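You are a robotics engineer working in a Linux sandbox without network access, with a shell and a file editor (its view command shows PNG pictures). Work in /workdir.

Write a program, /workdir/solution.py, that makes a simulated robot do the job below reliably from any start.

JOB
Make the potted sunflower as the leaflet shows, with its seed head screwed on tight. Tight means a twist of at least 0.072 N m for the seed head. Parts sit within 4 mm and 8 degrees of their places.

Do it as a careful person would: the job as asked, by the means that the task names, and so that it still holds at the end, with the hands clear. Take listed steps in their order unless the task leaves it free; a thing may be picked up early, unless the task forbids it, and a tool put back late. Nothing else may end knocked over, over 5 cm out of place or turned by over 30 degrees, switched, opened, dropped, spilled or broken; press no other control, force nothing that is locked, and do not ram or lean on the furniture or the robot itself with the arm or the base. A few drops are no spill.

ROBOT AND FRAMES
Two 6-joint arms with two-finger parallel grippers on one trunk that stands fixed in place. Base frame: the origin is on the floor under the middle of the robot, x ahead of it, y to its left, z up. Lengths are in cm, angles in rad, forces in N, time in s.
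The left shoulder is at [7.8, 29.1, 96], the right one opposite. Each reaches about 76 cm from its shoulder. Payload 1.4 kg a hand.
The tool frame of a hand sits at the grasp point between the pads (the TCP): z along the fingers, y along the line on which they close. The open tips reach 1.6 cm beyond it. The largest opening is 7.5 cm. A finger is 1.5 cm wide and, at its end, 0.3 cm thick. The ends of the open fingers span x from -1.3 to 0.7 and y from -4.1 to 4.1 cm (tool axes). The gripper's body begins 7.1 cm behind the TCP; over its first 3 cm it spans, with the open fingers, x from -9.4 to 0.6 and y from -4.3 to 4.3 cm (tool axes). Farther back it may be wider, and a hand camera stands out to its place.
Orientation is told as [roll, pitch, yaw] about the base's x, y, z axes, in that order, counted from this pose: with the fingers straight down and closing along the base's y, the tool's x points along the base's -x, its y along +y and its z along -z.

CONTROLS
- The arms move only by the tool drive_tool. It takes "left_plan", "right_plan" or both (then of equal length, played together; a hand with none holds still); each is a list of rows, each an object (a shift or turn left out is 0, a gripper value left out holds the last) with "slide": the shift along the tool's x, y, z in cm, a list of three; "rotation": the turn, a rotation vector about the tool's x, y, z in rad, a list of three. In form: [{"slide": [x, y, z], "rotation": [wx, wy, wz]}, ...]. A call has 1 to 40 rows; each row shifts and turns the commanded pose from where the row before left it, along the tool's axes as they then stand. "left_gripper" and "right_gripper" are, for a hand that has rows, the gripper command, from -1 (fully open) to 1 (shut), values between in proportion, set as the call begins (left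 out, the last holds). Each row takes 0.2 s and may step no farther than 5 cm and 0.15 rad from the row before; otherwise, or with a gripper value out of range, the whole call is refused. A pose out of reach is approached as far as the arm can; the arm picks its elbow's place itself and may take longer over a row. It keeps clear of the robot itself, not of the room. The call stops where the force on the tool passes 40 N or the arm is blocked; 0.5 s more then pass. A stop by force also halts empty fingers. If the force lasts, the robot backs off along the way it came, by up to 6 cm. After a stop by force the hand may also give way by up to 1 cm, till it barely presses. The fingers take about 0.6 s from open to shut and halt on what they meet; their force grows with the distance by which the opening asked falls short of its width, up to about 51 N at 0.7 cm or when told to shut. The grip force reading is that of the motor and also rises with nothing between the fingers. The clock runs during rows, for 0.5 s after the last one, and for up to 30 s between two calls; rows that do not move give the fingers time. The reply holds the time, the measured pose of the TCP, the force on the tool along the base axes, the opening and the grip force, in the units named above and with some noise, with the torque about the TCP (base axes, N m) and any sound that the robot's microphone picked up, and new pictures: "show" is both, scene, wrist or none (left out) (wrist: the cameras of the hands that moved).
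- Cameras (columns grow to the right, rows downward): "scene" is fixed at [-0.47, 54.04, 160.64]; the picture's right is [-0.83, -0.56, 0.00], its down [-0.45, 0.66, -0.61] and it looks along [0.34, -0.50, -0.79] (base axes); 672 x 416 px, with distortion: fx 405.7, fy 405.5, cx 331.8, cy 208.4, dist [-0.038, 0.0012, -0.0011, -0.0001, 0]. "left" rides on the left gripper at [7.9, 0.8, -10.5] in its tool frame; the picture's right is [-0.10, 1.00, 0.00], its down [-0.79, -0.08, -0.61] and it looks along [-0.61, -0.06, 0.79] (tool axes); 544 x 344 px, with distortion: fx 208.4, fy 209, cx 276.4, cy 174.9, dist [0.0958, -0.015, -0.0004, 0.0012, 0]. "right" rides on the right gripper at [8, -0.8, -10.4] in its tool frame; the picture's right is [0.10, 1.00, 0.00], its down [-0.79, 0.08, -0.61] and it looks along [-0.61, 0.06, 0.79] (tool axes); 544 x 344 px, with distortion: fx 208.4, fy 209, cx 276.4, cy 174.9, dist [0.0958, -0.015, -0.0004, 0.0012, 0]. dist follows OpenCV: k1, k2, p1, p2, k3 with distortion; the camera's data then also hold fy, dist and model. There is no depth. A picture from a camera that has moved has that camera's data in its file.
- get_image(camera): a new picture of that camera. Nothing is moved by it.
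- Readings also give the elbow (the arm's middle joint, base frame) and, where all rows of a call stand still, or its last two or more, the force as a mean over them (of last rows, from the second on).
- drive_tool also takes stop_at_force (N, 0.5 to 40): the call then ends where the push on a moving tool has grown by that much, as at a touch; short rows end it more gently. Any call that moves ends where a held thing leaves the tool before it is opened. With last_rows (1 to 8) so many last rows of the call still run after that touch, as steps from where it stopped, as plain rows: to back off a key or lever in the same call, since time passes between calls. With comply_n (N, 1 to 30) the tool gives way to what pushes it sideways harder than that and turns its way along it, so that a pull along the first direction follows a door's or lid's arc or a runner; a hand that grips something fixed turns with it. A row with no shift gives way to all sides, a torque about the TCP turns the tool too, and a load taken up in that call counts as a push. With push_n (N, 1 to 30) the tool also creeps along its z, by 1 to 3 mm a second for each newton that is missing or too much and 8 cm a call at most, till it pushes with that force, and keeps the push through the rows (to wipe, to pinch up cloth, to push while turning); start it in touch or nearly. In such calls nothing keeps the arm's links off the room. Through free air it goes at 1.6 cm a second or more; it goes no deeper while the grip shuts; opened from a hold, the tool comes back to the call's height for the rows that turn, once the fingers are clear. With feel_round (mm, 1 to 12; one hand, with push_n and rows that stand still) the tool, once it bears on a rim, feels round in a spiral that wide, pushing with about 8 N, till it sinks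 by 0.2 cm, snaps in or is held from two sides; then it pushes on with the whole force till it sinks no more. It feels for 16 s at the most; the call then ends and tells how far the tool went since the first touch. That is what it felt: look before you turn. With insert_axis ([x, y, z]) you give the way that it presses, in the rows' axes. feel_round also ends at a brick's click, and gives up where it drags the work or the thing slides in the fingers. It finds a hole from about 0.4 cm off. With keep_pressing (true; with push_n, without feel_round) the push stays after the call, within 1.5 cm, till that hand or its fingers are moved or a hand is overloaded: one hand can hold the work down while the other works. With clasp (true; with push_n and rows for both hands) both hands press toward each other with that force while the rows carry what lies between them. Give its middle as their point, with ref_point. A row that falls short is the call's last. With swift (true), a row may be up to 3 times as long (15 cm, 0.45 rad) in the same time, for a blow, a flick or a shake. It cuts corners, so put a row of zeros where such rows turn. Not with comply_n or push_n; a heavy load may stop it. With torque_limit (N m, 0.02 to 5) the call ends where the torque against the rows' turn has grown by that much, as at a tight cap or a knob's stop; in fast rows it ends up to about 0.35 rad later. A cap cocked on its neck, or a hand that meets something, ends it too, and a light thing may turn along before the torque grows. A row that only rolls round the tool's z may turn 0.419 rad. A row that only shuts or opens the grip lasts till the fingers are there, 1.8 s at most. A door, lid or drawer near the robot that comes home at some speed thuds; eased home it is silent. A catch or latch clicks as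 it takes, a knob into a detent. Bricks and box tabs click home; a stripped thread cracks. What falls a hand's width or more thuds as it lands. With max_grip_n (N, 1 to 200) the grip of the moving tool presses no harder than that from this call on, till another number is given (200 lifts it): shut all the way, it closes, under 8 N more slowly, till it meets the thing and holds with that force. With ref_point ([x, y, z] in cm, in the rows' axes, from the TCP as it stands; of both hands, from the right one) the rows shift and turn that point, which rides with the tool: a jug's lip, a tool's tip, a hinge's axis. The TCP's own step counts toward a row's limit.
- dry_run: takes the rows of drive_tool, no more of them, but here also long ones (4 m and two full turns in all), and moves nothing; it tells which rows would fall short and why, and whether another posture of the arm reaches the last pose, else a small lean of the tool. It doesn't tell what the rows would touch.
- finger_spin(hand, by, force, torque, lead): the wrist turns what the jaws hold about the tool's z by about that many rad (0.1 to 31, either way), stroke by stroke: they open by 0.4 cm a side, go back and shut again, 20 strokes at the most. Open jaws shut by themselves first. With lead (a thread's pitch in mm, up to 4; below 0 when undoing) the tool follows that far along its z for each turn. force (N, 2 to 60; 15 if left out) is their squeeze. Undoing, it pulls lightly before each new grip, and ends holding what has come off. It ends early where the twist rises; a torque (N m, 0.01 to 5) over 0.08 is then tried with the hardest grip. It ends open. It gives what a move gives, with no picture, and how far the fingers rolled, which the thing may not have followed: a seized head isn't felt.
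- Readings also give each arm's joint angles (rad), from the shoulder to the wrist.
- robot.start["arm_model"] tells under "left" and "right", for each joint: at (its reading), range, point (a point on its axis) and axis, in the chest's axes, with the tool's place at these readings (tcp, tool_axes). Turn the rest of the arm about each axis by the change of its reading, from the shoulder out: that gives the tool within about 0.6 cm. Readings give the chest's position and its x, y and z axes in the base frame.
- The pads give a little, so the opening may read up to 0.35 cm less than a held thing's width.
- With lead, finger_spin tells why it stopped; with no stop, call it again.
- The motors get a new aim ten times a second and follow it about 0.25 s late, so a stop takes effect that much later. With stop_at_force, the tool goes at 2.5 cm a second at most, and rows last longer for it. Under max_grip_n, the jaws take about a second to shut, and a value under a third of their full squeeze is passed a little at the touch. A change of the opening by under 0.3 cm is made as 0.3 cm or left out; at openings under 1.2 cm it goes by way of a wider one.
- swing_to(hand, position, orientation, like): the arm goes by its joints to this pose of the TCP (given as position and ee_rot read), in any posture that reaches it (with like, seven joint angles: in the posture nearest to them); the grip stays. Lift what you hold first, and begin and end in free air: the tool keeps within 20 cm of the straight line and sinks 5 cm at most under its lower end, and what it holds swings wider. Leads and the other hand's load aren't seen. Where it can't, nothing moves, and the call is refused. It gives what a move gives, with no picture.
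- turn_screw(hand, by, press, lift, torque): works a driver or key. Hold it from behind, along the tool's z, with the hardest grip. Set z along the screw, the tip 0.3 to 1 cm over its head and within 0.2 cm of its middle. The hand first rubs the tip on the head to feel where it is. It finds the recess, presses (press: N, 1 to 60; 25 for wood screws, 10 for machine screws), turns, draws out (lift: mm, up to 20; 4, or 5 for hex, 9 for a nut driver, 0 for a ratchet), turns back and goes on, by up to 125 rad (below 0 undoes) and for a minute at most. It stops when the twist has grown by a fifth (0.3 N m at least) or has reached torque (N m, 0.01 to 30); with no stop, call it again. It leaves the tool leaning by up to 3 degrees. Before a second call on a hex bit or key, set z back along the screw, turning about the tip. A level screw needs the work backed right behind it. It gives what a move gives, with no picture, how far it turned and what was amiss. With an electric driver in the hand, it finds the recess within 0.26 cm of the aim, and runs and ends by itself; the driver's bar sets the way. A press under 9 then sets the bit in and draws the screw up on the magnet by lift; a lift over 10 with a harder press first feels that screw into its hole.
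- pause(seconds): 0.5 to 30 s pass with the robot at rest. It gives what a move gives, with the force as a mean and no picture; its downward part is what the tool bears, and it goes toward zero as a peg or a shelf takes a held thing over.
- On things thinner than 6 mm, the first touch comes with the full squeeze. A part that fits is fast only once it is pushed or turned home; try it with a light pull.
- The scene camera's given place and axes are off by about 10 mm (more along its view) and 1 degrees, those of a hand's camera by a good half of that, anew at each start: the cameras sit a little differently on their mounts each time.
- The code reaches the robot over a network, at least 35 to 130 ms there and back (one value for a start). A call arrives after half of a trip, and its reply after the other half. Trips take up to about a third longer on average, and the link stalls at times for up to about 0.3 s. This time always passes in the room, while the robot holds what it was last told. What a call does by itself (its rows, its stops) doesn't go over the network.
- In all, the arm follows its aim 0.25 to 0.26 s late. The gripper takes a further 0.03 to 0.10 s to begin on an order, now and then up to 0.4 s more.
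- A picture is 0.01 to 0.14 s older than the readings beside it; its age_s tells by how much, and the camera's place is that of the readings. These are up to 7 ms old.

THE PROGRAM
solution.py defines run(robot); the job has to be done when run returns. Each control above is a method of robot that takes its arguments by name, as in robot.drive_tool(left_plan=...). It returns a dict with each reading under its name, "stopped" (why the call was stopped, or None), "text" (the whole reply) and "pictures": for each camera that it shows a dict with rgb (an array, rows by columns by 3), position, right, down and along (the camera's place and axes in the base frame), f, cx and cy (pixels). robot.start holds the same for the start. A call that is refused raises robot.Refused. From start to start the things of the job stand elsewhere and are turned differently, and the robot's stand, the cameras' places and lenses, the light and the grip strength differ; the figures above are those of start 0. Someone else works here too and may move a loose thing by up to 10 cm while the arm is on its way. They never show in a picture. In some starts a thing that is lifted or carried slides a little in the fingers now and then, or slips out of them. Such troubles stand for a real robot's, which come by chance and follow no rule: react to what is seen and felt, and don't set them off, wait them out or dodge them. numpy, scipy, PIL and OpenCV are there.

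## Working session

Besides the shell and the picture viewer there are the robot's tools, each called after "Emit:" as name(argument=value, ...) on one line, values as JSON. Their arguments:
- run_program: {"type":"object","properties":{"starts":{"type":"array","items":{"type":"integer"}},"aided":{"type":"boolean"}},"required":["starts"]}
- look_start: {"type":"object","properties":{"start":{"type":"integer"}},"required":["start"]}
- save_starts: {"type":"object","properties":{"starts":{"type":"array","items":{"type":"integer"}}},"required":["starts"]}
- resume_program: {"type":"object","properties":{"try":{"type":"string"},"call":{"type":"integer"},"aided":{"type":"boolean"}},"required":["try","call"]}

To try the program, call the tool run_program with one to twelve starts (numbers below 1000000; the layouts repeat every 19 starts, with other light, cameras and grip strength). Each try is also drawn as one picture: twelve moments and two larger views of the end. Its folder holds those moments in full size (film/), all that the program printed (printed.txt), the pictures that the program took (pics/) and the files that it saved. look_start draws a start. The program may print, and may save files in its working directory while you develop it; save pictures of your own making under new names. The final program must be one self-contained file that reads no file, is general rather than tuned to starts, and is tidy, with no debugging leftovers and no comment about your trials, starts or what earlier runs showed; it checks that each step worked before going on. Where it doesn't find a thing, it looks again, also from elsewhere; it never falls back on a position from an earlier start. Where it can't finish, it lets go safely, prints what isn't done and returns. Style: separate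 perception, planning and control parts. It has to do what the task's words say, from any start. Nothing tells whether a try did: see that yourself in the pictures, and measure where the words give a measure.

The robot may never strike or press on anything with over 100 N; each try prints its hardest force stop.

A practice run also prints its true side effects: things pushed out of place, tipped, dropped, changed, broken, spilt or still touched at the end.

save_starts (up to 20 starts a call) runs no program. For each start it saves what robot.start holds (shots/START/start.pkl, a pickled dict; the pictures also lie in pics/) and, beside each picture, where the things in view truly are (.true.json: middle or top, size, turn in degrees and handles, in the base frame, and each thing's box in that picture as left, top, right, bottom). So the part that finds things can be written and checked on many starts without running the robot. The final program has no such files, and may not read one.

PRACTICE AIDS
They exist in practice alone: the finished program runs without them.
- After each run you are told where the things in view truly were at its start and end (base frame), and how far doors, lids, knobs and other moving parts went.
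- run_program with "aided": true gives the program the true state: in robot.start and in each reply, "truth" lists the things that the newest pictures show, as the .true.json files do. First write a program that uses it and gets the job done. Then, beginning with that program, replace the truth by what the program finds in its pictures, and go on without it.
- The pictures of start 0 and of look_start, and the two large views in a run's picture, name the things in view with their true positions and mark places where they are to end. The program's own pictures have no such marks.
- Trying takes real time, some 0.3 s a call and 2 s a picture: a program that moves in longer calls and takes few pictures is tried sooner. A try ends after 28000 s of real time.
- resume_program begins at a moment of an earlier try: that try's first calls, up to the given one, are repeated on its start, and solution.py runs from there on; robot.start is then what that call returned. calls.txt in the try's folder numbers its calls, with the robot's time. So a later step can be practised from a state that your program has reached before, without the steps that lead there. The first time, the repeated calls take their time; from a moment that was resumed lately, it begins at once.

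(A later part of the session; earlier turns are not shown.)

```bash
        """The yaw at which a part held with this grip is best carried to its seat, and its merit."""
        yaws = yaw_of(self.scene.mate(kind)) + np.arange(0, 6.28, np.pi / 2 if kind is STEM else 0.15)
        yaws = yaws[np.cos(yaws + heading_of(grip[:3, 2]) - arm.heading_to(self.scene.seen[POT].point)) > 0]
        tracks = np.array([[upright(point, yaw) @ grip for point in self.seat_track(kind)] for yaw in yaws])
        merits = self.rate_tracks(arm, tracks, [kind, *self.scene.built], loaded=False, opening=3.0)
        return yaws[np.argmax(merits)], merits.max()

    def sweep(self, arm, grip, centre):
        """The yaws, clockwise, through which a hand with this grip can turn a part that stands at centre."""
        yaws = arm.heading_to(centre) - yaw_of(grip) - np.pi + np.arange(0.9, -0.91, -0.1)
        poses = np.array([upright(centre, yaw) @ grip for yaw in yaws])
        _, room, spare = self.rate(arm, poses, SEATS, loaded=False, opening=6.0,
                                   other_q=self.home[self.body.other(arm)])
        return yaws[(room > 0.5) & (spare > 0.03)]

    def grips(self, kind, pose, any_way=False):
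        """All ways (merit, arm, grip) to take a part that is at this pose, the best first."""
        ignoring = [kind] + self.scene.built * self.scene.on_plant(kind, pose)
        pitches, ways = ANY_PITCHES if any_way else PITCHES.get(kind, USUAL_PITCHES), []
        for arm in self.body.arms:
            if kind is STEM and not stands(kind, pose):
                grips = fallen_grips(pose, any_way)
                flaws = [3 * abs((pose @ grip)[2, 1]) for grip in grips]
            else:
                headings = arm.heading_to(pose[:3, 3]) - yaw_of(pose) + np.linspace(-1.6, 1.6, 17)
                grips = [grip_frame(kind, heading, pitch) for heading in headings for pitch in pitches]
                flaws = [1.5 * abs(pitch - 0.5) for _ in headings for pitch in pitches]
            tracks = np.array([[pose @ grip, backed_off(kind, pose, grip, 4.5), shifted(pose @ grip, 4 * UP)]
                               for grip in grips])
            merits = self.rate_tracks(arm, tracks, ignoring, opening=2 * kind.radius + 1.4) - flaws
            ways += [(merit, arm, grip) for merit, grip in zip(merits, grips) if np.isfinite(merit)]
        return sorted(ways, key=lambda way: -way[0])

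    def way_to_seat(self, kind, pose):
        """The best arm and grip to take a part from this pose to its seat, or None."""
        best, carrying = (-np.inf, None), {}
        for merit, arm, grip in self.grips(kind, pose):
            key = (arm, round(grip[2, 2], 3), round(yaw_of(grip), 3) if kind is STEM else 0)
            if key not in carrying:
                carrying[key] = self.carrying(arm, kind, grip)[1]
            if merit + carrying[key] > best[0]:
                best = merit + carrying[key], (arm, grip)
        return best[1]

    def free_poses(self, arm, kind):
        """Poses on or between the boards in which a part would lie flat, free and handy for an arm; the best first."""
        scene, pose = self.scene, self.scene.seen[kind].pose
        flat = frame(turn_onto(pose[:3, 2], unit(pose[:3, 2] * [1, 1, 0]) if kind is STEM else UP) @ pose[:3, :3])
        flat = shifted(flat, 0.8 * UP - 6 * flat[:3, 2]) if kind is STEM else flat
        yaws = np.linspace(-1, 1, 7) - heading_of(flat[:3, 2]) if kind is STEM else np.arange(7) * 0.9
        poses = np.array([upright(np.r_[arm.base[:2], TABLE] + reach * level(azimuth), azimuth + yaw) @ flat
                          for reach, azimuth, yaw in product((25, 29, 33, 37), np.linspace(-1, 1, 17), yaws)])
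        points = apply(poses, sample_points(kind))
        spheres = np.concatenate([points, np.zeros(points.shape[:2] + (1,))], -1)
        on_board = gaps((spheres * [1, 1, 0, 0] + [0, 0, TABLE, 0])[:, :, None], scene.board_blocks()) < 0
        poses[:, 2, 3] += BOARD_THICKNESS * on_board.any(1)
        room = gaps(spheres, [PLATFORM, *scene.fixtures[2:]] + scene.thing_blocks([kind]))
        corners = scene.board_corners().reshape(-1, 3)
        inside = np.all((points[..., :2] < corners.max(0)[:2]) & (points[..., 1:2] > corners[:, 1].min()), (1, 2))
        merits = np.minimum(room, 3) + 0.1 * np.minimum(room, 12) - 1.5 * (on_board.any(1) != on_board.all(1))
        return [poses[k] for k in np.argsort(-merits) if inside[k] and room[k] > 0.8]

    def way_aside(self, kind):
        """An arm, a grip and a pose on the bench, to move a part to where it can be taken to its seat."""
        ways = self.grips(kind, self.scene.seen[kind].pose, any_way=True)
        for arm in dict.fromkeys(arm for _, arm, _ in ways):
            grips, poses = [grip for _, taker, grip in ways if taker is arm][:5], self.free_poses(arm, kind)[:150]
            if poses:
                tools = np.array(poses)[:, None] @ np.array(grips)
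                fits = self.rate(arm, tools, [kind], opening=2 * kind.radius + 2)[1] > 0.1
                for index in np.flatnonzero(fits.any(1))[:12]:
                    if self.way_to_seat(kind, poses[index]):
                        return arm, grips[np.argmax(fits[index])], poses[index]
        raise Trouble(f"neither hand can take the {kind.name} where it lies")
'''
open('p6_plan.py','w').write(s)
sub(6,'''            corners = np.vstack(kind.pieces)
            axis = np.outer(np.linspace(0, STEM_LENGTH if kind is STEM else kind.height, 14), UP)
            points = apply(pose, np.vstack([corners[::len(corners) // 29], axis]))
''','''            points = apply(pose, sample_points(kind))
''')
sub(6,'def blocks_of(kind, pose):','''def sample_points(kind):
    """Some points over a part's surface and along its axis."""
    corners = np.vstack(kind.pieces)
    axis = np.outer(np.linspace(0, STEM_LENGTH if kind is STEM else kind.height, 14), UP)
    return np.vstack([corners[::len(corners) // 29], axis])


def blocks_of(kind, pose):''')
sub(6,'''        askew = wrap(yaw_of(first) + np.pi - arm.heading_to(first[..., :3, 3]))
''','''        askew = wrap(heading_of(first[..., :3, 1]) - np.pi / 2 - arm.heading_to(first[..., :3, 3]))
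''')
E
python3 e1.py
cat > p7_hands.py <<'E'
# ========================================================================= guided moves

SQUEEZE = 25.0  # N


class Hands:
    """Moves of the hands that are planned round the things and steered by sight."""

    def __init__(self, robot):
        self.body, self.scene = Body(robot), Scene()
        self.planner = Planner(self.body, self.scene)
        self.taken_at = {}  # arm: where its fingers took what they hold

    def go(self, arm, q, ignoring=()):
        if q is None:
            raise Trouble(f"the {arm.name} arm has no room where it is needed")
        if not self.body.travel({arm: self.planner.route(arm, q, ignoring)}):
            raise Trouble(f"the {arm.name} arm was stopped on its way")

    def go_to(self, arm, pose):
        q, room, _ = self.planner.rate(arm, pose[None])
        self.go(arm, q[0] if room[0] > -1 else None)

    def rest(self, *arms):
        for arm in arms:
            if np.abs(arm.q - self.planner.home[arm]).max() > 0.06:
                self.go(arm, self.planner.home[arm])
            if arm.opening > 0.2 and arm not in self.scene.held:
                self.body.set_opening({arm: 0.0})
            arm.drift = np.eye(4)

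    def watch(self, holder, point, elevation, track=()):
        """Brings the other hand's camera to see point, clear of the holder and of its track of tool poses."""
        arm = self.body.other(holder)
        holder_q = np.array([holder.q, *(holder.solve(pose)[0] for pose in track)])
        self.go(arm, self.planner.watch(arm, point, elevation, holder_q))

    def fit_plant(self, views, unrest=TOUCHED, pot=POT, newest=None, turned=0.0):
        """Fits the plant, what is held and perhaps a new part's guess (kind, pose in its mate) to the views.

        Gives the Sightings, the cameras' poses and the plant's support in the view where it is least.
        """
        things, riders = self.scene.plant(pot, unrest, turned)
        if newest:
            kind, pose = newest
            things[kind] = Sighting(self.scene.mate(kind) @ pose, doubt(0.1, 1.0, 0.05, 0.005 if kind is STEM else 0.2))
            riders.append((kind, pot if kind is STEM else STEM))
        plant = list(things)
        for arm, (kind, _) in self.scene.held.items():
            things[kind] = self.scene.in_fingers(arm, unrest.held)
            riders.append((kind, views[arm]))
        slack = np.square(unrest.camera) * doubt(1.0, 0.65, 0.022, 0.022)
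        found, cameras = measure_together(things, {view: slack for view in views.values()}, unrest.reaches, riders)
        support = min(matched_share([found[kind].outlines[k] for kind in plant]) for k in range(len(views)))
        found[POT] = found.pop(pot)
        return found, cameras, support

    def adopt(self, found, cameras):
        """Takes over a fit of the plant, and corrects the arms by it."""
        for view, camera in cameras.items():
            view.arm.drift = camera @ inverse(view.camera) @ view.arm.drift
        for arm, (kind, _) in self.scene.held.items():
            self.scene.held[arm] = kind, inverse(arm.pose) @ found.pop(kind).pose
        self.scene.seen.update(found)

    def look_both(self):
        return {arm: self.body.look(arm) for arm in self.body.arms}

    def sight(self, unrest=TOUCHED, pot=POT, views=None):
        """Measures the plant and what is held with both cameras; allows for more where that does not fit."""
        views = views or self.look_both()

        def fit(unrest, turned=0.0):
            found, cameras, support = self.fit_plant(views, unrest, pot, turned=turned)
            return min([support] + [found[kind].support for kind, _ in self.scene.held.values()]), found, cameras

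        best = fit(unrest)
        if best[0] < SURE:
            turns = np.linspace(0, np.pi, 8, endpoint=False) if LEAVES in self.scene.built else [0.0]
            wider = max((fit(MOVED, turned) for turned in turns), key=lambda result: result[0])
            print("  wide", self.body.robot.n, round(best[0], 2), round(wider[0], 2))  # dbg
            best = wider if wider[0] > best[0] + 0.08 else best
        if best[0] < LIKELY:
            raise Trouble("the plant, or what is held, is not where it should be")
        self.adopt(*best[1:])
        return views

    def see_on_plant(self, kind, views, yaw=0.0):
        """Looks for a part on the plant's axis, from its seat up; tells whether it is there."""
        turns = np.arange(0, 2 * np.pi / kind.repeats - 0.1, 0.52) if kind.repeats else [0.0]
        for turned, height in product(turns, np.arange(SEATS[kind], entry_height(kind), 1.2)):
            found, cameras, support = self.fit_plant(views, newest=(kind, upright(height * UP, yaw + turned)))
            if min(support, found[kind].support) > SURE:
                self.adopt(found, cameras)
                return True
        return False

    def observe(self, arm, kind, spread=0.7):
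        """Measures a part anew with the camera of the hand that is at it."""
        scene, view, guess = self.scene, self.body.look(arm), self.scene.seen[kind].pose
        if scene.on_plant(kind, guess):
            found, cameras, _ = self.fit_plant({arm: view}, newest=(kind, inverse(scene.mate(kind)) @ guess))
        else:
            loose = doubt(spread, 0.4, 0.01, 0.001) if stands(kind, guess) else doubt(spread, 0.6 * spread, 0.1, 0.1)
            found, cameras = {kind: measure(kind, [view], guess, loose, (16, 11, 7, 4, 3, 2))}, {}
        if found[kind].support < LIKELY:
            raise Trouble(f"the {kind.name} is not where it was")
        self.adopt(found, cameras)
        return found[kind].pose

    def hover(self, arm, point, entry, swing, gap, within, leeway):
        """Makes one move toward holding a carried point, turned by swing, a gap over entry.

        If no move is needed, it gives how far the point has to be dipped to get there.
        """
        body, rise, drift = self.body, point[2] - entry[2], self.body.dip_drift(arm, point)
        miss = (entry - point - drift * rise) * [1, 1, 0]
        print("line", self.body.robot.n, miss[:2], round(rise, 2), turn_vector(swing).round(3))  # dbg
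        if length(miss) > 0.5 or length(turn_vector(swing)) > leeway or rise > gap + 0.85:
            target = entry + (UP - drift) * (gap + 0.1 + min(0.4 * length(miss), 1.0) * (rise < gap + 2))
            body.slide(arm, shifted(turned_about(arm.pose, point, swing), target - point), 0.5)
        elif not 0.2 + 0.5 * length(miss) < rise < gap + 0.5:
            body.dip(arm, point, rise - gap)
        elif length(miss) > within:
            body.trim(arm, point, miss, 0.7 * within)
        else:
            return rise
        return None

    def reach_round(self, arm, kind, grip):
        """Steers the open fingers round a part by sight."""
        for attempt in range(12):
            pose = self.observe(arm, kind)
            goal = pose @ grip
            point, entry = apply(arm.pose, FINGERTIP), apply(goal, FINGERTIP)
            miss = turn(-UP * heading_of(goal[:3, 1])) @ (point - entry)
            room = np.array([0.5, 0.4, 0.6] if stands(kind, pose) else [0.45, 0.8 if kind is STEM else 0.25, 0.2])
            room[2] += 0.25 * (arm.force[2] > 3)
            if np.all(np.abs(miss) < room * (1 + 0.05 * attempt)):
                print("  pick", attempt, miss, arm.force)  # dbg
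                return
            if stands(kind, pose):
                self.body.slide(arm, backed_off(kind, pose, grip, 1.7 * (length(miss) > 3)), 0.5)
            else:
                rise = self.hover(arm, point, entry, goal[:3, :3] @ arm.pose[:3, :3].T, 0.9, 0.15, 0.15)
                if rise:
                    self.body.dip(arm, point, rise)
        raise Trouble(f"the fingers could not be brought round the {kind.name}")

    def grasp(self, arm, kind, grip):
        """Takes hold of a part."""
        body, scene = self.body, self.scene
        body.set_opening({arm: 3.4 if kind is STEM else 2 * kind.radius + 1.5})
        self.go_to(arm, backed_off(kind, scene.seen[kind].pose, grip, 4.5))
        self.reach_round(arm, kind, grip)
        body.set_opening({arm: 0.0}, SQUEEZE)
        if not (0.6 < arm.opening < 1.8 if kind is STEM else -0.6 < arm.opening - 2 * kind.radius < 0.3):
            raise Trouble(f"the fingers did not close on the {kind.name}")
        scene.held[arm] = kind, inverse(arm.pose) @ self.observe(arm, kind, 0.3)
        print("  corner", turn(-UP * yaw_of(grip)) @ apply(inverse(scene.held[arm][1]), FINGER_CORNER), arm.opening)  # dbg
        arm.held_width, self.taken_at[arm] = arm.opening, arm.pose
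        del scene.seen[kind]

    def let_go(self, arm):
        """Opens the fingers and draws them back along themselves, as far as the arm's reach allows."""
        body, scene = self.body, self.scene
        body.ease(arm)
        if arm in scene.held:
            scene.seen[scene.held[arm][0]] = scene.in_fingers(arm, 0.3)
            del scene.held[arm]
        body.set_opening({arm: min(arm.opening + 1.8, FULL_OPENING)})
        body.drive({arm: arm.solve(between(arm.pose, arm.pose @ frame(origin=[0, 0, -4.5]), 0.6))[0]})

    def lift(self, arm, height):
        self.body.drive({arm: arm.solve(between(arm.pose, shifted(arm.pose, height * UP), 0.5))[0]})

    def set_down(self, arm, pose):
        """Lowers the hand to this pose and lets go of what it holds."""
        self.go_to(arm, shifted(pose, 5 * UP))
        self.body.slide(arm, pose, 0.4, free=False)
        self.let_go(arm)
        self.rest(arm)

    def place(self, arm, kind, height, twist=0.0):
        """Slides the held part, upright, to this height on its mate's axis."""
        part, mate = self.scene.carried(arm), self.scene.mate(kind)
        swing = turn(UP * twist) @ turn_onto(part[:3, 2], mate[:3, 2])
        goal = shifted(turned_about(arm.pose, part[:3, 3], swing), apply(mate, height * UP) - part[:3, 3])
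        self.body.slide(arm, goal, 0.3, free=False)

    def height_of(self, arm, kind):
        """How high the held part is in its mate's frame."""
        return apply(inverse(self.scene.mate(kind)), self.scene.carried(arm)[:3, 3])[2]

    def line_up(self, arm, kind, height, within, offset, twist):
        """Brings the held part over this height on its mate's axis; gives how far over it is."""
        for attempt in range(16):
            self.sight(STILL if attempt else TOUCHED, POT_HOLE if kind is STEM else POT)
            part, mate = self.scene.carried(arm), self.scene.mate(kind)
            spin = wrap(yaw_of(mate) + twist - yaw_of(part), np.pi / 2) if kind is STEM else 0.0
            rise = self.hover(arm, part[:3, 3], apply(mate, height * UP) + offset,
                              turn(UP * spin) @ turn_onto(part[:3, 2], mate[:3, 2]),
                              0.65, within * (1 + 0.06 * attempt), 0.04 + 0.004 * attempt)
            if rise:
                return rise
        raise Trouble(f"the {kind.name} could not be lined up")

    def enter(self, arm, kind, height, within):
        """Sets the held part into, or over, the opening at this height of its mate, till it has sunk in."""
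        sink = 0.25 if kind is SEED_HEAD else 0.4
        for attempt, twist in enumerate((0.0, 0.1, -0.1, 0.25, -0.25, 0.45, -0.45, 0.7)):
            offset = 0.06 * (attempt > 1) * (kind is not STEM) * level(2.4 * attempt) * np.sqrt(attempt)
            rise = self.line_up(arm, kind, height, within, offset, twist)
            self.body.dip(arm, self.scene.carried(arm)[:3, 3], rise + sink + 0.5)
            self.sight()
            depth = height - self.height_of(arm, kind)
            print("dip", height, apply(inverse(self.scene.mate(kind)), self.scene.carried(arm)[:3, 3]), arm.force)  # dbg
            if depth > sink:
                return
            self.body.dip(arm, self.scene.carried(arm)[:3, 3], -0.6 - max(depth, 0))
        raise Trouble(f"the {kind.name} would not go in")

    def swing(self, arm, grip, centre, start, end, free=False):
        """Turns a hand with this grip about the vertical through centre, from one yaw to another."""
        yaws = np.linspace(start, end, int(abs(end - start) / 0.1) + 2)[1:]
        path = arm.joints_for(np.array([upright(centre, yaw) @ grip for yaw in yaws]))
        if not self.body.drive({arm: path}, free):
            raise Trouble(f"the {arm.name} hand was stopped in its turn")
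E
mv p7_job.py ../bak3/p7_old.py
cat > p8_job.py <<'E'
# ==================================================================================== job

# places to look from: reach, azimuth, height, pitch, swivel
SURVEY = ((24, 0.0, 100, 0.0, 0.0), (27, 0.65, 100, 0.15, 0.0), (34, 0.55, 100, 0.55, -0.55),
          (28, -0.25, 99, 0.4, 0.65))
ELSEWHERE = ((32, -0.5, 100, 0.35, 0.0), (42, 0.0, 100, 0.6, 0.0), (46, 0.3, 102, 0.8, 0.5),
             (22, 0.9, 98, -0.1, 0.3), (40, 1.0, 98, 0.3, 0.0))
PINCH_DEPTH = 2.8       # how far each fingertip is sent into the pot's side; the arms' give turns it into force
TURNING_SQUEEZE = 7.0   # N
TIGHT = 0.12            # N m; the twist to be felt, with a margin over the 0.072 asked for


class Job(Hands):
    """The steps of the leaflet, each with its checks."""

    def survey(self):
        """Looks over the bench, calibrates both arms by it and finds all things."""
        body, scene, views = self.body, self.scene, []
        for arm in body.arms:
            if arm.pose[2, 3] < 98:
                body.slide(arm, hand_frame([*arm.pose[:2, 3], 100], 0.0, 0.35), 2.0)
        body.set_opening({arm: FULL_OPENING for arm in body.arms})
        for index, place in enumerate(SURVEY):
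            body.travel({arm: [arm.joints_for(station(arm, *place))] for arm in body.arms})
            views += self.look_both().values()
            if index == 0:
                body.set_opening({arm: 0.0 for arm in body.arms})
                views += self.look_both().values()
        for arm in body.arms:
            calibrate_fingers(arm, [view for view in views if view.arm is arm])
        views = views[2:]
        calibrate_arms(body.arms, views)
        boards, pot = calibrate_arms(body.arms, views), search(POT, views, scene.may_hold)
        if boards is None or pot is None:
            raise Trouble("the boards and the pot are not clearly seen")
        scene.boards, scene.seen[POT] = list(boards), pot
        scene.keep_off_leaflet()
        for kind in SEATS:
            self.note(kind, search(kind, views, scene.may_hold))
        if STEM in scene.seen and stands(STEM, scene.seen[STEM].pose):
            scene.fixtures.append((scene.seen[STEM].pose, (1.1, 1.1), 0.0, 2.7))

    def note(self, kind, sighting):
        """Takes in what a search found.  The stem stands square to its board; the pot takes its plant along."""
        scene = self.scene
        if sighting and kind is POT:
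            shift = (sighting.point - scene.seen[POT].point) * [1, 1, 0]
            for part in (POT, *scene.built):
                scene.seen[part].pose = shifted(scene.seen[part].pose, shift)
        elif sighting:
            if stands(kind, sighting.pose):
                board = min(scene.boards, key=lambda pose: length(pose[:3, 3] - sighting.point))
                sighting.pose = upright(sighting.point, yaw_of(board))
            scene.seen[kind] = sighting
        return sighting

    def find(self, kind, views, places):
        """Looks for a loose thing over the whole bench, from more and more places; tells whether it was found."""
        while len(views) < 3 or not self.note(kind, search(kind, views, self.scene.may_hold)):
            if not places:
                return False
            place = places.pop(0)
            for arm in self.body.arms:
                q, room, _ = self.planner.rate(arm, station(arm, *place)[None])
                if room[0] > 2 and arm not in self.scene.held:
                    self.go(arm, q[0])
                    views.append(self.body.look(arm))
        return True

    def clear_hands(self):
        """Takes both hands home.  A part that is on the plant is left there; any other stays in the hand."""
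        scene = self.scene
        for arm in sorted(self.body.arms, key=lambda arm: self.planner.clearance(arm, arm.q[None])[0]):
            if arm.held_width is None:
                scene.held.pop(arm, None)
            cramped = self.planner.clearance(arm, arm.q[None])[0] < 1.5
            if arm in scene.held and not scene.on_plant(scene.held[arm][0], scene.carried(arm)):
                self.lift(arm, 2.0 * cramped)
            elif arm in scene.held or cramped:
                self.let_go(arm)
            self.rest(arm)

    def face_plant(self, kind):
        """Brings both cameras to see the plant where this part belongs."""
        point = self.scene.seen[POT].point + (STEM_SEAT + (8 if kind is STEM else (SEATS[kind] + STEM_LENGTH) / 2)) * UP
        for arm in self.body.arms:
            self.watch(self.body.other(arm), point, 0.25)

    def take_stock(self, kind):
        """After a mishap: finds the pot, the plant and this part anew."""
        scene, arms = self.scene, self.body.arms
        self.clear_hands()
        views, places = [], list(SURVEY + ELSEWHERE)
        if not self.find(POT, views, places):
            raise Trouble("the pot is nowhere to be seen")
        if kind not in scene.built:
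            scene.seen.pop(kind, None)
        known = kind in scene.built or scene.held or self.find(kind, views, [])
        self.rest(*arms)
        if scene.built or not known:
            self.face_plant(kind)
            close_views = self.sight()
            known = known or self.see_on_plant(kind, close_views)
            self.rest(*arms)
        if not (known or self.find(kind, views, places)):
            raise Trouble(f"the {kind.name} is nowhere to be seen")
        self.rest(*arms)

    def measure_pot(self):
        """Measures the pot and the yaw of its square hole from close by."""
        views = []
        for arm in self.body.arms:
            if arm not in self.scene.held:
                self.go(arm, self.planner.overlook(arm, self.scene.seen[POT].point + SOIL_HEIGHT * UP, 19))
                views.append(self.body.look(arm))
                self.rest(arm)
        pot = measure(POT, views, self.scene.seen[POT].pose, doubt(2, 0.3, 0.005, 0.005), (30, 20, 12, 8, 5, 3))
        if pot.support < SURE:
            raise Trouble("the pot is not where it should be")
        tries = [measure(POT_HOLE, views, upright(pot.point, yaw), doubt(0.3, 0.3, 0.005, 0.2), (4, 3, 2, 2))
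                 for yaw in np.arange(4) * np.pi / 8]
        best = max(tries, key=lambda sighting: sighting.support)
        self.scene.seen[POT] = Sighting(upright([*best.point[:2], TABLE], yaw_of(best.pose)), best.covariance)

    def pull_pot(self, pull, pinches):
        """Draws the pot along between the fingertips of both hands."""
        body, scene = self.body, self.scene

        def poses(shift, out):
            return {arm: shifted(pinch, scene.seen[POT].point + shift + [0, arm.side * out, 0])
                    for arm, pinch in pinches.items()}

        def slide(starts, goals, free):
            body.drive({arm: arm.joints_for(between(starts[arm], goals[arm], 0.6)) for arm in goals}, free)

        for arm, ready in poses(0, 2.2).items():
            self.go_to(arm, ready)
        self.sight()
        drawn = pull + 0.6 * unit(pull)
        slide({arm: arm.pose for arm in pinches}, poses(0, -PINCH_DEPTH), False)
        slide(poses(0, -PINCH_DEPTH), poses(drawn, -PINCH_DEPTH), False)
        print("pinch", [(arm.force, arm.pose[:3, 3]) for arm in pinches])  # dbg
        slide({arm: arm.pose for arm in pinches}, poses(drawn + UP, 3.0), True)
        self.note(POT, Sighting(shifted(scene.seen[POT].pose, pull), scene.seen[POT].covariance))
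        print("pull to", scene.seen[POT].point)  # dbg
        self.rest(*body.arms)

    def fetch_pot(self, kind):
        """Brings the pot, if need be, to where both arms reach over the top of the stem."""
        scene, planner = self.scene, self.planner
        if not (scene.held or scene.built and planner.reach_to(scene.seen[POT].point) < 51):
            pull, pinches = planner.pull()
            if length(pull) > 1.5:
                self.pull_pot(pull, pinches)
                if scene.built:
                    self.take_stock(kind)
        if not scene.built:
            self.measure_pot()

    def take(self, kind):
        """Picks up a part so that it can be carried to its seat, after laying it elsewhere if that takes it."""
        planner, scene = self.planner, self.scene
        way = planner.way_to_seat(kind, scene.seen[kind].pose)
        if not way:
            arm, grip, pose = planner.way_aside(kind)
            print("aside", kind.name, arm.name, pose[:3, 3], pose[:3, 2])  # dbg
            self.grasp(arm, kind, grip)
            self.lift(arm, 5)
            self.set_down(arm, pose @ inverse(scene.held[arm][1]))
            way = planner.way_to_seat(kind, scene.seen[kind].pose)
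        if not way:
            raise Trouble(f"neither hand can take the {kind.name} to its seat")
        arm, grip = way
        print("take", kind.name, arm.name, round(np.arccos(-grip[2, 2]), 2))  # dbg
        self.grasp(arm, kind, grip)
        if not scene.on_plant(kind, scene.carried(arm)):
            self.lift(arm, 5)
        return arm

    def present(self, arm, kind):
        """Holds a part over the plant, and brings the other hand's camera to watch."""
        planner, scene = self.planner, self.scene
        grip, yaw, points = inverse(scene.held[arm][1]), yaw_of(scene.carried(arm)), planner.seat_track(kind)
        if not scene.on_plant(kind, scene.carried(arm)):
            yaw, _ = planner.carrying(arm, kind, grip)
            self.go_to(arm, upright(points[0], yaw) @ grip)
        track = [upright(point, yaw) @ grip for point in points]
        if kind is SEED_HEAD:
            track += [upright(points[1], yaw) @ grip for yaw in planner.sweep(arm, grip, points[1])[::3]]
        self.watch(arm, points[0] - (1 if kind is STEM else 2) * UP, 0.5 if kind is STEM else 0.1, track)

    def read_foot(self, arm):
        """Sees how the held stem's square foot is turned; tells whether that is other than was thought."""
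        views, stem = list(self.sight(pot=POT_HOLE).values()), self.scene.carried(arm)
        tries = [measure(STEM_FOOT, views, stem @ upright(0.0, yaw), doubt(0.1, 0.15, 0.003, 0.1), (3, 2, 2))
                 for yaw in np.arange(6) * np.pi / 12]
        best = max(tries, key=lambda sighting: sighting.support)
        print("foot", [round(t.support, 2) for t in tries], [round(yaw_of(inverse(stem) @ t.pose), 2) for t in tries])  # dbg
        if best.support < tries[0].support + 0.12:
            return False
        self.scene.held[arm] = STEM, inverse(arm.pose) @ stem @ upright(0.0, yaw_of(inverse(stem) @ best.pose))
        return True

    def plant_stem(self, arm):
        """Sets the stem's square foot into the pot's hole, and works it down to the bottom."""
        lead_in = entry_height(STEM) - 0.3
        if self.height_of(arm, STEM) > lead_in - 0.4:
            if self.read_foot(arm):
                self.rest(self.body.other(arm))
                self.present(arm, STEM)
            self.enter(arm, STEM, lead_in, 0.09)
        twists, before = [0.0, 0.09, -0.18, 0.27, -0.36, 0.47, -0.58, 0.29], np.inf
        while twists:
            height = self.height_of(arm, STEM)
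            if height < 0.45:
                return
            twist = twists.pop(0) if height > before - 0.3 else 0.0
            self.place(arm, STEM, max(height - 1.3, -0.3), twist)
            self.sight()
            before = height
            print("stem", twist, apply(inverse(self.scene.mate(STEM)), self.scene.carried(arm)[:3, 3]), self.scene.carried(arm)[:2, 2], arm.force)  # dbg

    def thread_on(self, arm, kind):
        """Passes a part's bore over the stem's tip, and for the leaves over its shoulder, down toward the seat."""
        steps = {STEM_LENGTH: 0.15, STEM_SHOULDER: 0.055} if kind is LEAVES else {STEM_LENGTH: 0.05}
        for step, within in steps.items():
            if step < STEM_LENGTH and self.height_of(arm, kind) > step + 1:
                self.place(arm, kind, step + 0.7)
            if self.height_of(arm, kind) > step - 0.25:
                self.enter(arm, kind, step, within)
        if kind is SEED_HEAD:
            self.start_thread(arm)
        else:
            self.place(arm, kind, SEATS[kind] + (1.6 if kind is LEAVES else 0.2))

    def start_thread(self, arm):
        """Turns the seed head onto its thread as far as the hand goes."""
        head, stem = self.scene.carried(arm), self.scene.seen[STEM]
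        centre = np.r_[(stem.point + head[:3, 3])[:2] / 2, head[2, 3] - 0.1]
        grip = inverse(upright(head[:3, 3], yaw_of(head))) @ arm.pose
        yaws = self.planner.sweep(arm, grip, centre)
        start = yaws.mean() + wrap(yaw_of(head) - yaws.mean())
        self.swing(arm, grip, centre, start, min(yaws[-1], start))

    def seated(self, kind):
        """Whether a part was last seen down on its seat; for the seed head, on its thread."""
        room = {SEED_HEAD: THREAD_START - SEATS[SEED_HEAD] + 0.25, LEAVES: 0.7}.get(kind, 0.35)
        seen = self.scene.seen[kind]
        if np.isfinite(self.scene.over_seat(kind, seen.pose)): print("check", kind.name, round(self.scene.over_seat(kind, seen.pose), 2), round(seen.tilt, 3))  # dbg
        return self.scene.over_seat(kind, seen.pose) < room and seen.tilt < 0.14

    def add(self, kind):
        """Puts one part in its place."""
        scene = self.scene
        if not (kind in scene.seen or scene.held):
            raise Trouble(f"the {kind.name} was not seen")
        if scene.held or not self.seated(kind):
            if scene.held or not scene.on_plant(kind, scene.seen[kind].pose):
                self.fetch_pot(kind)
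            arm = next(iter(scene.held)) if scene.held else self.take(kind)
            self.present(arm, kind)
            self.plant_stem(arm) if kind is STEM else self.thread_on(arm, kind)
            yaw = yaw_of(inverse(scene.mate(kind)) @ scene.carried(arm))
            self.let_go(arm)
            if not (self.see_on_plant(kind, self.look_both(), yaw) and self.seated(kind)):
                raise Trouble(f"the {kind.name} is not seen on its seat")
            self.rest(arm, self.body.other(arm))
        scene.built.append(kind)

    def tighten(self, kind):
        """Screws the seed head down, stroke by stroke, till the twist is felt."""
        body, scene, planner = self.body, self.scene, self.planner
        self.fetch_pot(kind)
        centre = scene.seen[kind].point
        grips = [shifted(grip_frame(kind, 0.0, pitch), -0.25 * UP) for pitch in (0.5, 0.6)]
        yaws, arm, grip = max(((planner.sweep(arm, grip, centre), arm, grip) for grip in grips for arm in body.arms),
                              key=lambda way: len(way[0]) - 0.01 * length(way[1].base - centre))
        if len(yaws) < 5:
            raise Trouble("neither hand has room to turn the seed head")
        body.set_opening({arm: 5.5})
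        self.go_to(arm, upright(centre + 4 * UP, yaws[0]) @ grip)
        self.watch(arm, centre, 0.1, [upright(centre, yaw) @ grip for yaw in yaws[::3]])
        marks, free_twists = np.linspace(yaws[0], yaws[-1], 5), []
        for stroke in range(int(40 / (yaws[0] - yaws[-1]))):
            for attempt in range(4):
                self.sight()
                centre = scene.seen[kind].point
                goal = upright(centre, yaws[0]) @ grip
                miss = goal[:3, 3] - arm.pose[:3, 3]
                if length(miss[:2]) < 0.4 and abs(miss[2]) < 0.25:
                    break
                body.slide(arm, goal, 0.5)
            body.set_opening({arm: 0.0}, TURNING_SQUEEZE)
            row = []  # dbg
            for start, end in zip(marks, marks[1:]):
                self.swing(arm, grip, centre - 0.15 * UP, start, end)
                friction = np.clip(np.median(free_twists), 0, 0.2) if len(free_twists) > 3 else 0.05
                row.append(arm.moment[2])  # dbg
                if arm.moment[2] - friction > 0.75 * TIGHT and body.feel_twist(arm, 5) - friction > TIGHT:
                    print("tight", stroke, np.array(row), friction, scene.over_seat(kind, scene.seen[kind].pose))  # dbg
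                    self.let_go(arm)
                    self.sight()
                    self.rest(arm, body.other(arm))
                    return
                free_twists.append(arm.moment[2])
            print("stroke", stroke, attempt, miss, np.array(row), arm.opening, round(scene.over_seat(kind, scene.seen[kind].pose), 2))  # dbg
            body.ease(arm)
            body.set_opening({arm: 5.5})
            self.swing(arm, grip, centre, yaws[-1], yaws[0], free=True)
        raise Trouble("the seed head did not come tight")

    def persist(self, step, kind):
        """Does a step with a part; after a mishap it takes stock and tries again."""
        for attempt in range(6):
            try:
                if attempt:
                    self.take_stock(kind)
                return step(kind)
            except Trouble as trouble:
                print(f"Trying again: {trouble}.")
        raise Trouble(f"it kept going wrong with the {kind.name}")

    def steps(self):
        return ([self.survey] + [lambda kind=kind: self.persist(self.add, kind) for kind in SEATS]
                + [lambda: self.persist(self.tighten, SEED_HEAD)])


def run(robot):
    for step in Job(robot).steps():
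        step()
E
sed -i "s/'7':'p7_job.py'/'7':'p7_hands.py'/g" ed.py
sed -i 's/(y.pose.copy(), y.covariance.copy(), y.support)/(y.pose.copy(), y.covariance.copy(), y.support if len(y.outlines) else 0)/; s/cams=list(r\[1\].values()),/cams=list(r[1].values()), per={_KNAME[x]: [(round(float(o.sum())), len(o)) for o in y.outlines] for x, y in r[0].items()},/' shim.py
python3 build.py
```

```text
1995 lines
```

```bash
cd /workdir/dev; ls; wc -l p*.py; cat build.py; cat p0_head.py p2_shapes.py
```

```text
bak1
bak2
base0.py
base1.py
base2.py
build.py
cal.py
cal2.pkl
cal2.py
cal3.py
cam.py
cam0.pkl
cam14.pkl
cam6.pkl
cam9.pkl
e1.py
ed.py
fing.py
fitkin.py
kin0.py
lib.py
o1
o1.txt
o2
o2.txt
old_tmp.py
ortho.py
p0_head.py
p2_shapes.py
p3_vision.py
p4_scene.py
p5_control.py
p6_plan.py
p7_hands.py
p8_job.py
reg.py
reg2.py
reg3.py
res.py
sfm.py
shim.py
shp.py
t.py
t1.py
t2.py
t_creep.py
tile.py
x1.py
x2.py
x3.py
x4.py
x5.py
x_cal.py
  165 p0_head.py
   37 p2_shapes.py
  189 p3_vision.py
  254 p4_scene.py
  259 p5_control.py
  435 p6_plan.py
  228 p7_hands.py
  330 p8_job.py
 1897 total
"""build.py [final] [stop=N] [resume=RUN:STEP[:FIRST]] [extra=file]"""
import sys,glob,pickle,base64,zlib,os
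d=os.path.dirname(os.path.abspath(__file__))
o=dict(a.split('=') if '=' in a else (a,1) for a in sys.argv[1:])
s='\n\n'.join(open(f).read().rstrip('\n')+'\n' for f in sorted(glob.glob(d+'/p[0-9]_*.py')))
if 'final' not in o:
    s+=open(d+'/shim.py').read()+'_STOP=%s\n'%o.get('stop',99); r=None
    if 'resume' in o:
        run,step,*first=o['resume'].split(':'); run=glob.glob(d+'/../runs/'+run+'*')[0]
        n,data=pickle.load(open(run+'/log.pkl','rb'))['ckpt'][int(step) if step!='end' else step]
        r=(int(first[0] if first else step),n,base64.b64encode(zlib.compress(data)).decode()); print('resume try',os.path.basename(run),'call',n)
    s+='_RESUME=%r\n'%(r,)
    if 'extra' in o: s+=open(d+'/'+o['extra']).read()
compile(s,'solution.py','exec'); open(d+'/../solution.py','w').write(s); print(s.count('\n'),'lines')
"""Builds the potted sunflower: stem, leaf pair, calyx, large ring, small ring, seed head.

Lengths are in cm and angles in rad, in the robot's base frame.  The file's parts are geometry,
shapes, perception (pictures to poses), control (moving the arms), planning (poses that are in
reach and clear of things) and the job itself.
"""
from dataclasses import dataclass
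from itertools import product

import cv2
import numpy as np
from scipy.linalg import block_diag
from scipy.spatial.distance import cdist
from scipy.spatial.transform import Rotation


class Trouble(Exception):
    """A step of the job went wrong."""


# =============================================================================== geometry

UP = np.array([0.0, 0.0, 1.0])
FINGERS_DOWN = np.diag([-1.0, 1.0, -1.0])


def length(v):
    return np.linalg.norm(v, axis=-1)


def unit(v):
    v = np.asarray(v, float)
    return v / np.maximum(length(v), 1e-12)[..., None]


def wrap(angle, period=2 * np.pi):
    return (angle + period / 2) % period - period / 2


def level(heading):
    """The horizontal unit vector(s) with this heading."""
    return np.stack([np.cos(heading), np.sin(heading), np.zeros_like(heading)], axis=-1)


def heading_of(v):
    return np.arctan2(v[..., 1], v[..., 0])


def angle_between(a, b):
    return np.arctan2(length(np.cross(a, b)), np.sum(np.multiply(a, b), axis=-1))


def turn(vector):
    return Rotation.from_rotvec(vector).as_matrix()


def turn_vector(matrix):
    return Rotation.from_matrix(matrix.reshape(-1, 3, 3)).as_rotvec().reshape(matrix.shape[:-1])


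def turn_onto(a, b):
    """The smallest rotation that takes direction a to direction b."""
    return turn(unit(np.cross(a, b)) * angle_between(a, b))


def frame(rotation=np.eye(3), origin=(0.0, 0.0, 0.0)):
    """A 4 x 4 pose from its axes and origin."""
    pose = np.eye(4)
    pose[:3, :3], pose[:3, 3] = rotation, origin
    return pose


def inverse(pose):
    return np.linalg.inv(pose)


def apply(pose, points):
    return np.asarray(points) @ np.swapaxes(pose[..., :3, :3], -1, -2) + (
        pose[..., None, :3, 3] if pose.ndim > 2 else pose[:3, 3])


def shifted(pose, shift):
    return frame(origin=shift) @ pose


def turned_about(pose, point, rotation):
    return frame(rotation, point - rotation @ point) @ pose


def upright(point, yaw=0.0):
    return frame(turn(UP * yaw), point)


def hand_frame(point, heading, pitch, roll=0.0):
    """A tool pose whose fingers are lifted from straight down by pitch, toward heading."""
    return frame(turn(UP * heading) @ turn([0, -pitch, 0]) @ FINGERS_DOWN @ turn(UP * roll), point)


def between(a, b, step=1.0, angle_step=0.06):
    """Poses along the straight way from a to b, without a and with b."""
    swing = turn_vector(b[:3, :3] @ a[:3, :3].T)
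    shift = b[:3, 3] - a[:3, 3]
    count = max(1, int(np.ceil(max(length(shift) / step, length(swing) / angle_step))))
    return np.array([frame(turn(swing * s) @ a[:3, :3], a[:3, 3] + shift * s)
                     for s in np.arange(1, count + 1) / count])


class Chain:
    """The six turning joints of one arm, as the robot's arm model gives them."""

    JOINTS = [0, 1, 3, 4, 5, 6]

    def __init__(self, start, name):
        model = start["arm_model"][name]
        chest = frame(np.transpose(start["chest axes"]), start["chest position"])
        self.rest = np.array(model["at"])[self.JOINTS]
        self.low, self.high = np.array(model["range"])[self.JOINTS].T
        self.points = apply(chest, np.array(model["point"])[self.JOINTS])
        self.axes = unit(np.array(model["axis"])[self.JOINTS] @ chest[:3, :3].T)
        self.cross = np.cross(np.eye(3), self.axes[:, None, :])
        tool = chest @ frame(np.transpose(model["tool_axes"]), model["tcp"])
        self.tool = frame(turn(turn_vector(tool[:3, :3])), tool[:3, 3])

    def links(self, q):
        """Tool poses and the joints' points and axes for joint angles of shape (..., 6)."""
        q = np.asarray(q, float)
        pose = np.broadcast_to(np.eye(4), q.shape[:-1] + (4, 4))
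        points, axes = [], []
        for j, (point, axis, cross) in enumerate(zip(self.points, self.axes, self.cross)):
            points.append(pose[..., :3, :3] @ point + pose[..., :3, 3])
            axes.append(pose[..., :3, :3] @ axis)
            angle = (q[..., j] - self.rest[j])[..., None, None]
            rotation = np.eye(3) + np.sin(angle) * cross + (1 - np.cos(angle)) * (cross @ cross)
            joint = np.zeros(pose.shape)
            joint[..., :3, :3], joint[..., :3, 3], joint[..., 3, 3] = rotation, point - rotation @ point, 1
            pose = pose @ joint
        return pose @ self.tool, np.stack(points, -2), np.stack(axes, -2)

    def forward(self, q):
        return self.links(q)[0]

    def linearised(self, q, goal):
        """The tool's miss of goal (shift, turn) and its Jacobian."""
        pose, points, axes = self.links(q)
        tip = pose[..., :3, 3]
        swing = turn_vector(goal[..., :3, :3] @ np.swapaxes(pose[..., :3, :3], -1, -2))
        jacobian = np.concatenate([np.cross(axes, tip[..., None, :] - points), axes], -1)
        return np.concatenate([goal[..., :3, 3] - tip, swing], -1), np.swapaxes(jacobian, -1, -2)

    def solve(self, goal, seed, low, high):
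        """Joint angles within low and high for poses of shape (..., 4, 4), and which arrive."""
        scale = np.array([1, 1, 1, 20, 20, 20.0])
        q = np.broadcast_to(seed, goal.shape[:-2] + (6,))
        for _ in range(40):
            miss, jacobian = self.linearised(q, goal)
            miss, jacobian = miss * scale, jacobian * scale[:, None]
            if np.all(length(miss) < 0.002):
                break
            back = np.swapaxes(jacobian, -1, -2)
            step = np.linalg.solve(back @ jacobian + 0.3 * np.eye(6), back @ miss[..., None])[..., 0]
            step /= np.maximum(1, np.abs(step).max(-1, keepdims=True) / 0.3)
            q = np.clip(q + step, low, high)
        return q, length(miss) < 0.05


# ================================================================================= shapes
# A shape is a list of convex pieces, each given by its corner points.


def box(xs, ys, zs):
    return np.array([[x, y, z] for x in xs for y in ys for z in zs], float)


def lathed(*profile, sides=36):
    """A round piece about z from (radius, height) pairs."""
    circle = level(np.linspace(0, 2 * np.pi, sides, endpoint=False))
    return np.vstack([radius * circle + height * UP for radius, height in profile])


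def petals(count, strand, *stations):
    """A ring of petals bent from a round strand; stations are (radius, half width, height)."""
    ball = strand * lathed((0.0, -1), (0.7, -0.7), (1, 0), (0.7, 0.7), (0.0, 1), sides=8)
    ribs = [np.vstack([ball + [radius, side * width, height] for side in (-1, 1)])
            for radius, width, height in stations]
    middle = len(ribs) // 2
    halves = [np.vstack(ribs[:middle + 1]), np.vstack(ribs[middle:])]
    return [half @ turn(UP * 2 * np.pi * k / count) for k in range(count) for half in halves]


def fingers(opening):
    """Both fingers in the tool frame, from cross-sections (z, back x, front x, inner y, outer y)."""
    sections = ((1.6, 0.6, -0.69, 0.0, 0.27), (-0.8, 0.7, -2.8, 0.07, 0.59),
                (-3.6, 0.7, -5.0, 0.17, 1.66), (-5.6, 0.7, -9.0, 0.23, 2.6))
    ribs = [np.array([[back, inner, z], [back, outer, z], [front, inner, z], [front, inner + 0.25, z]])
            for z, back, front, inner, outer in sections]
    return [(np.vstack(pair) + [0, opening / 2, 0]) * [1, side, 1]
            for side in (1, -1) for pair in zip(ribs, ribs[1:])]


PALM = box((0.9, -9.4), (-7.0, 7.0), (-5.0, -7.0))
HAND_BODY = [box((0.6, -9.4), (-4.3, 4.3), (-6.0, -10.0)), box((-1.0, -8.0), (-3.5, 3.5), (-10.0, -25.0)),
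             box((6.5, 9.5), (-2.0, 2.0), (-10.0, -13.0))]
```

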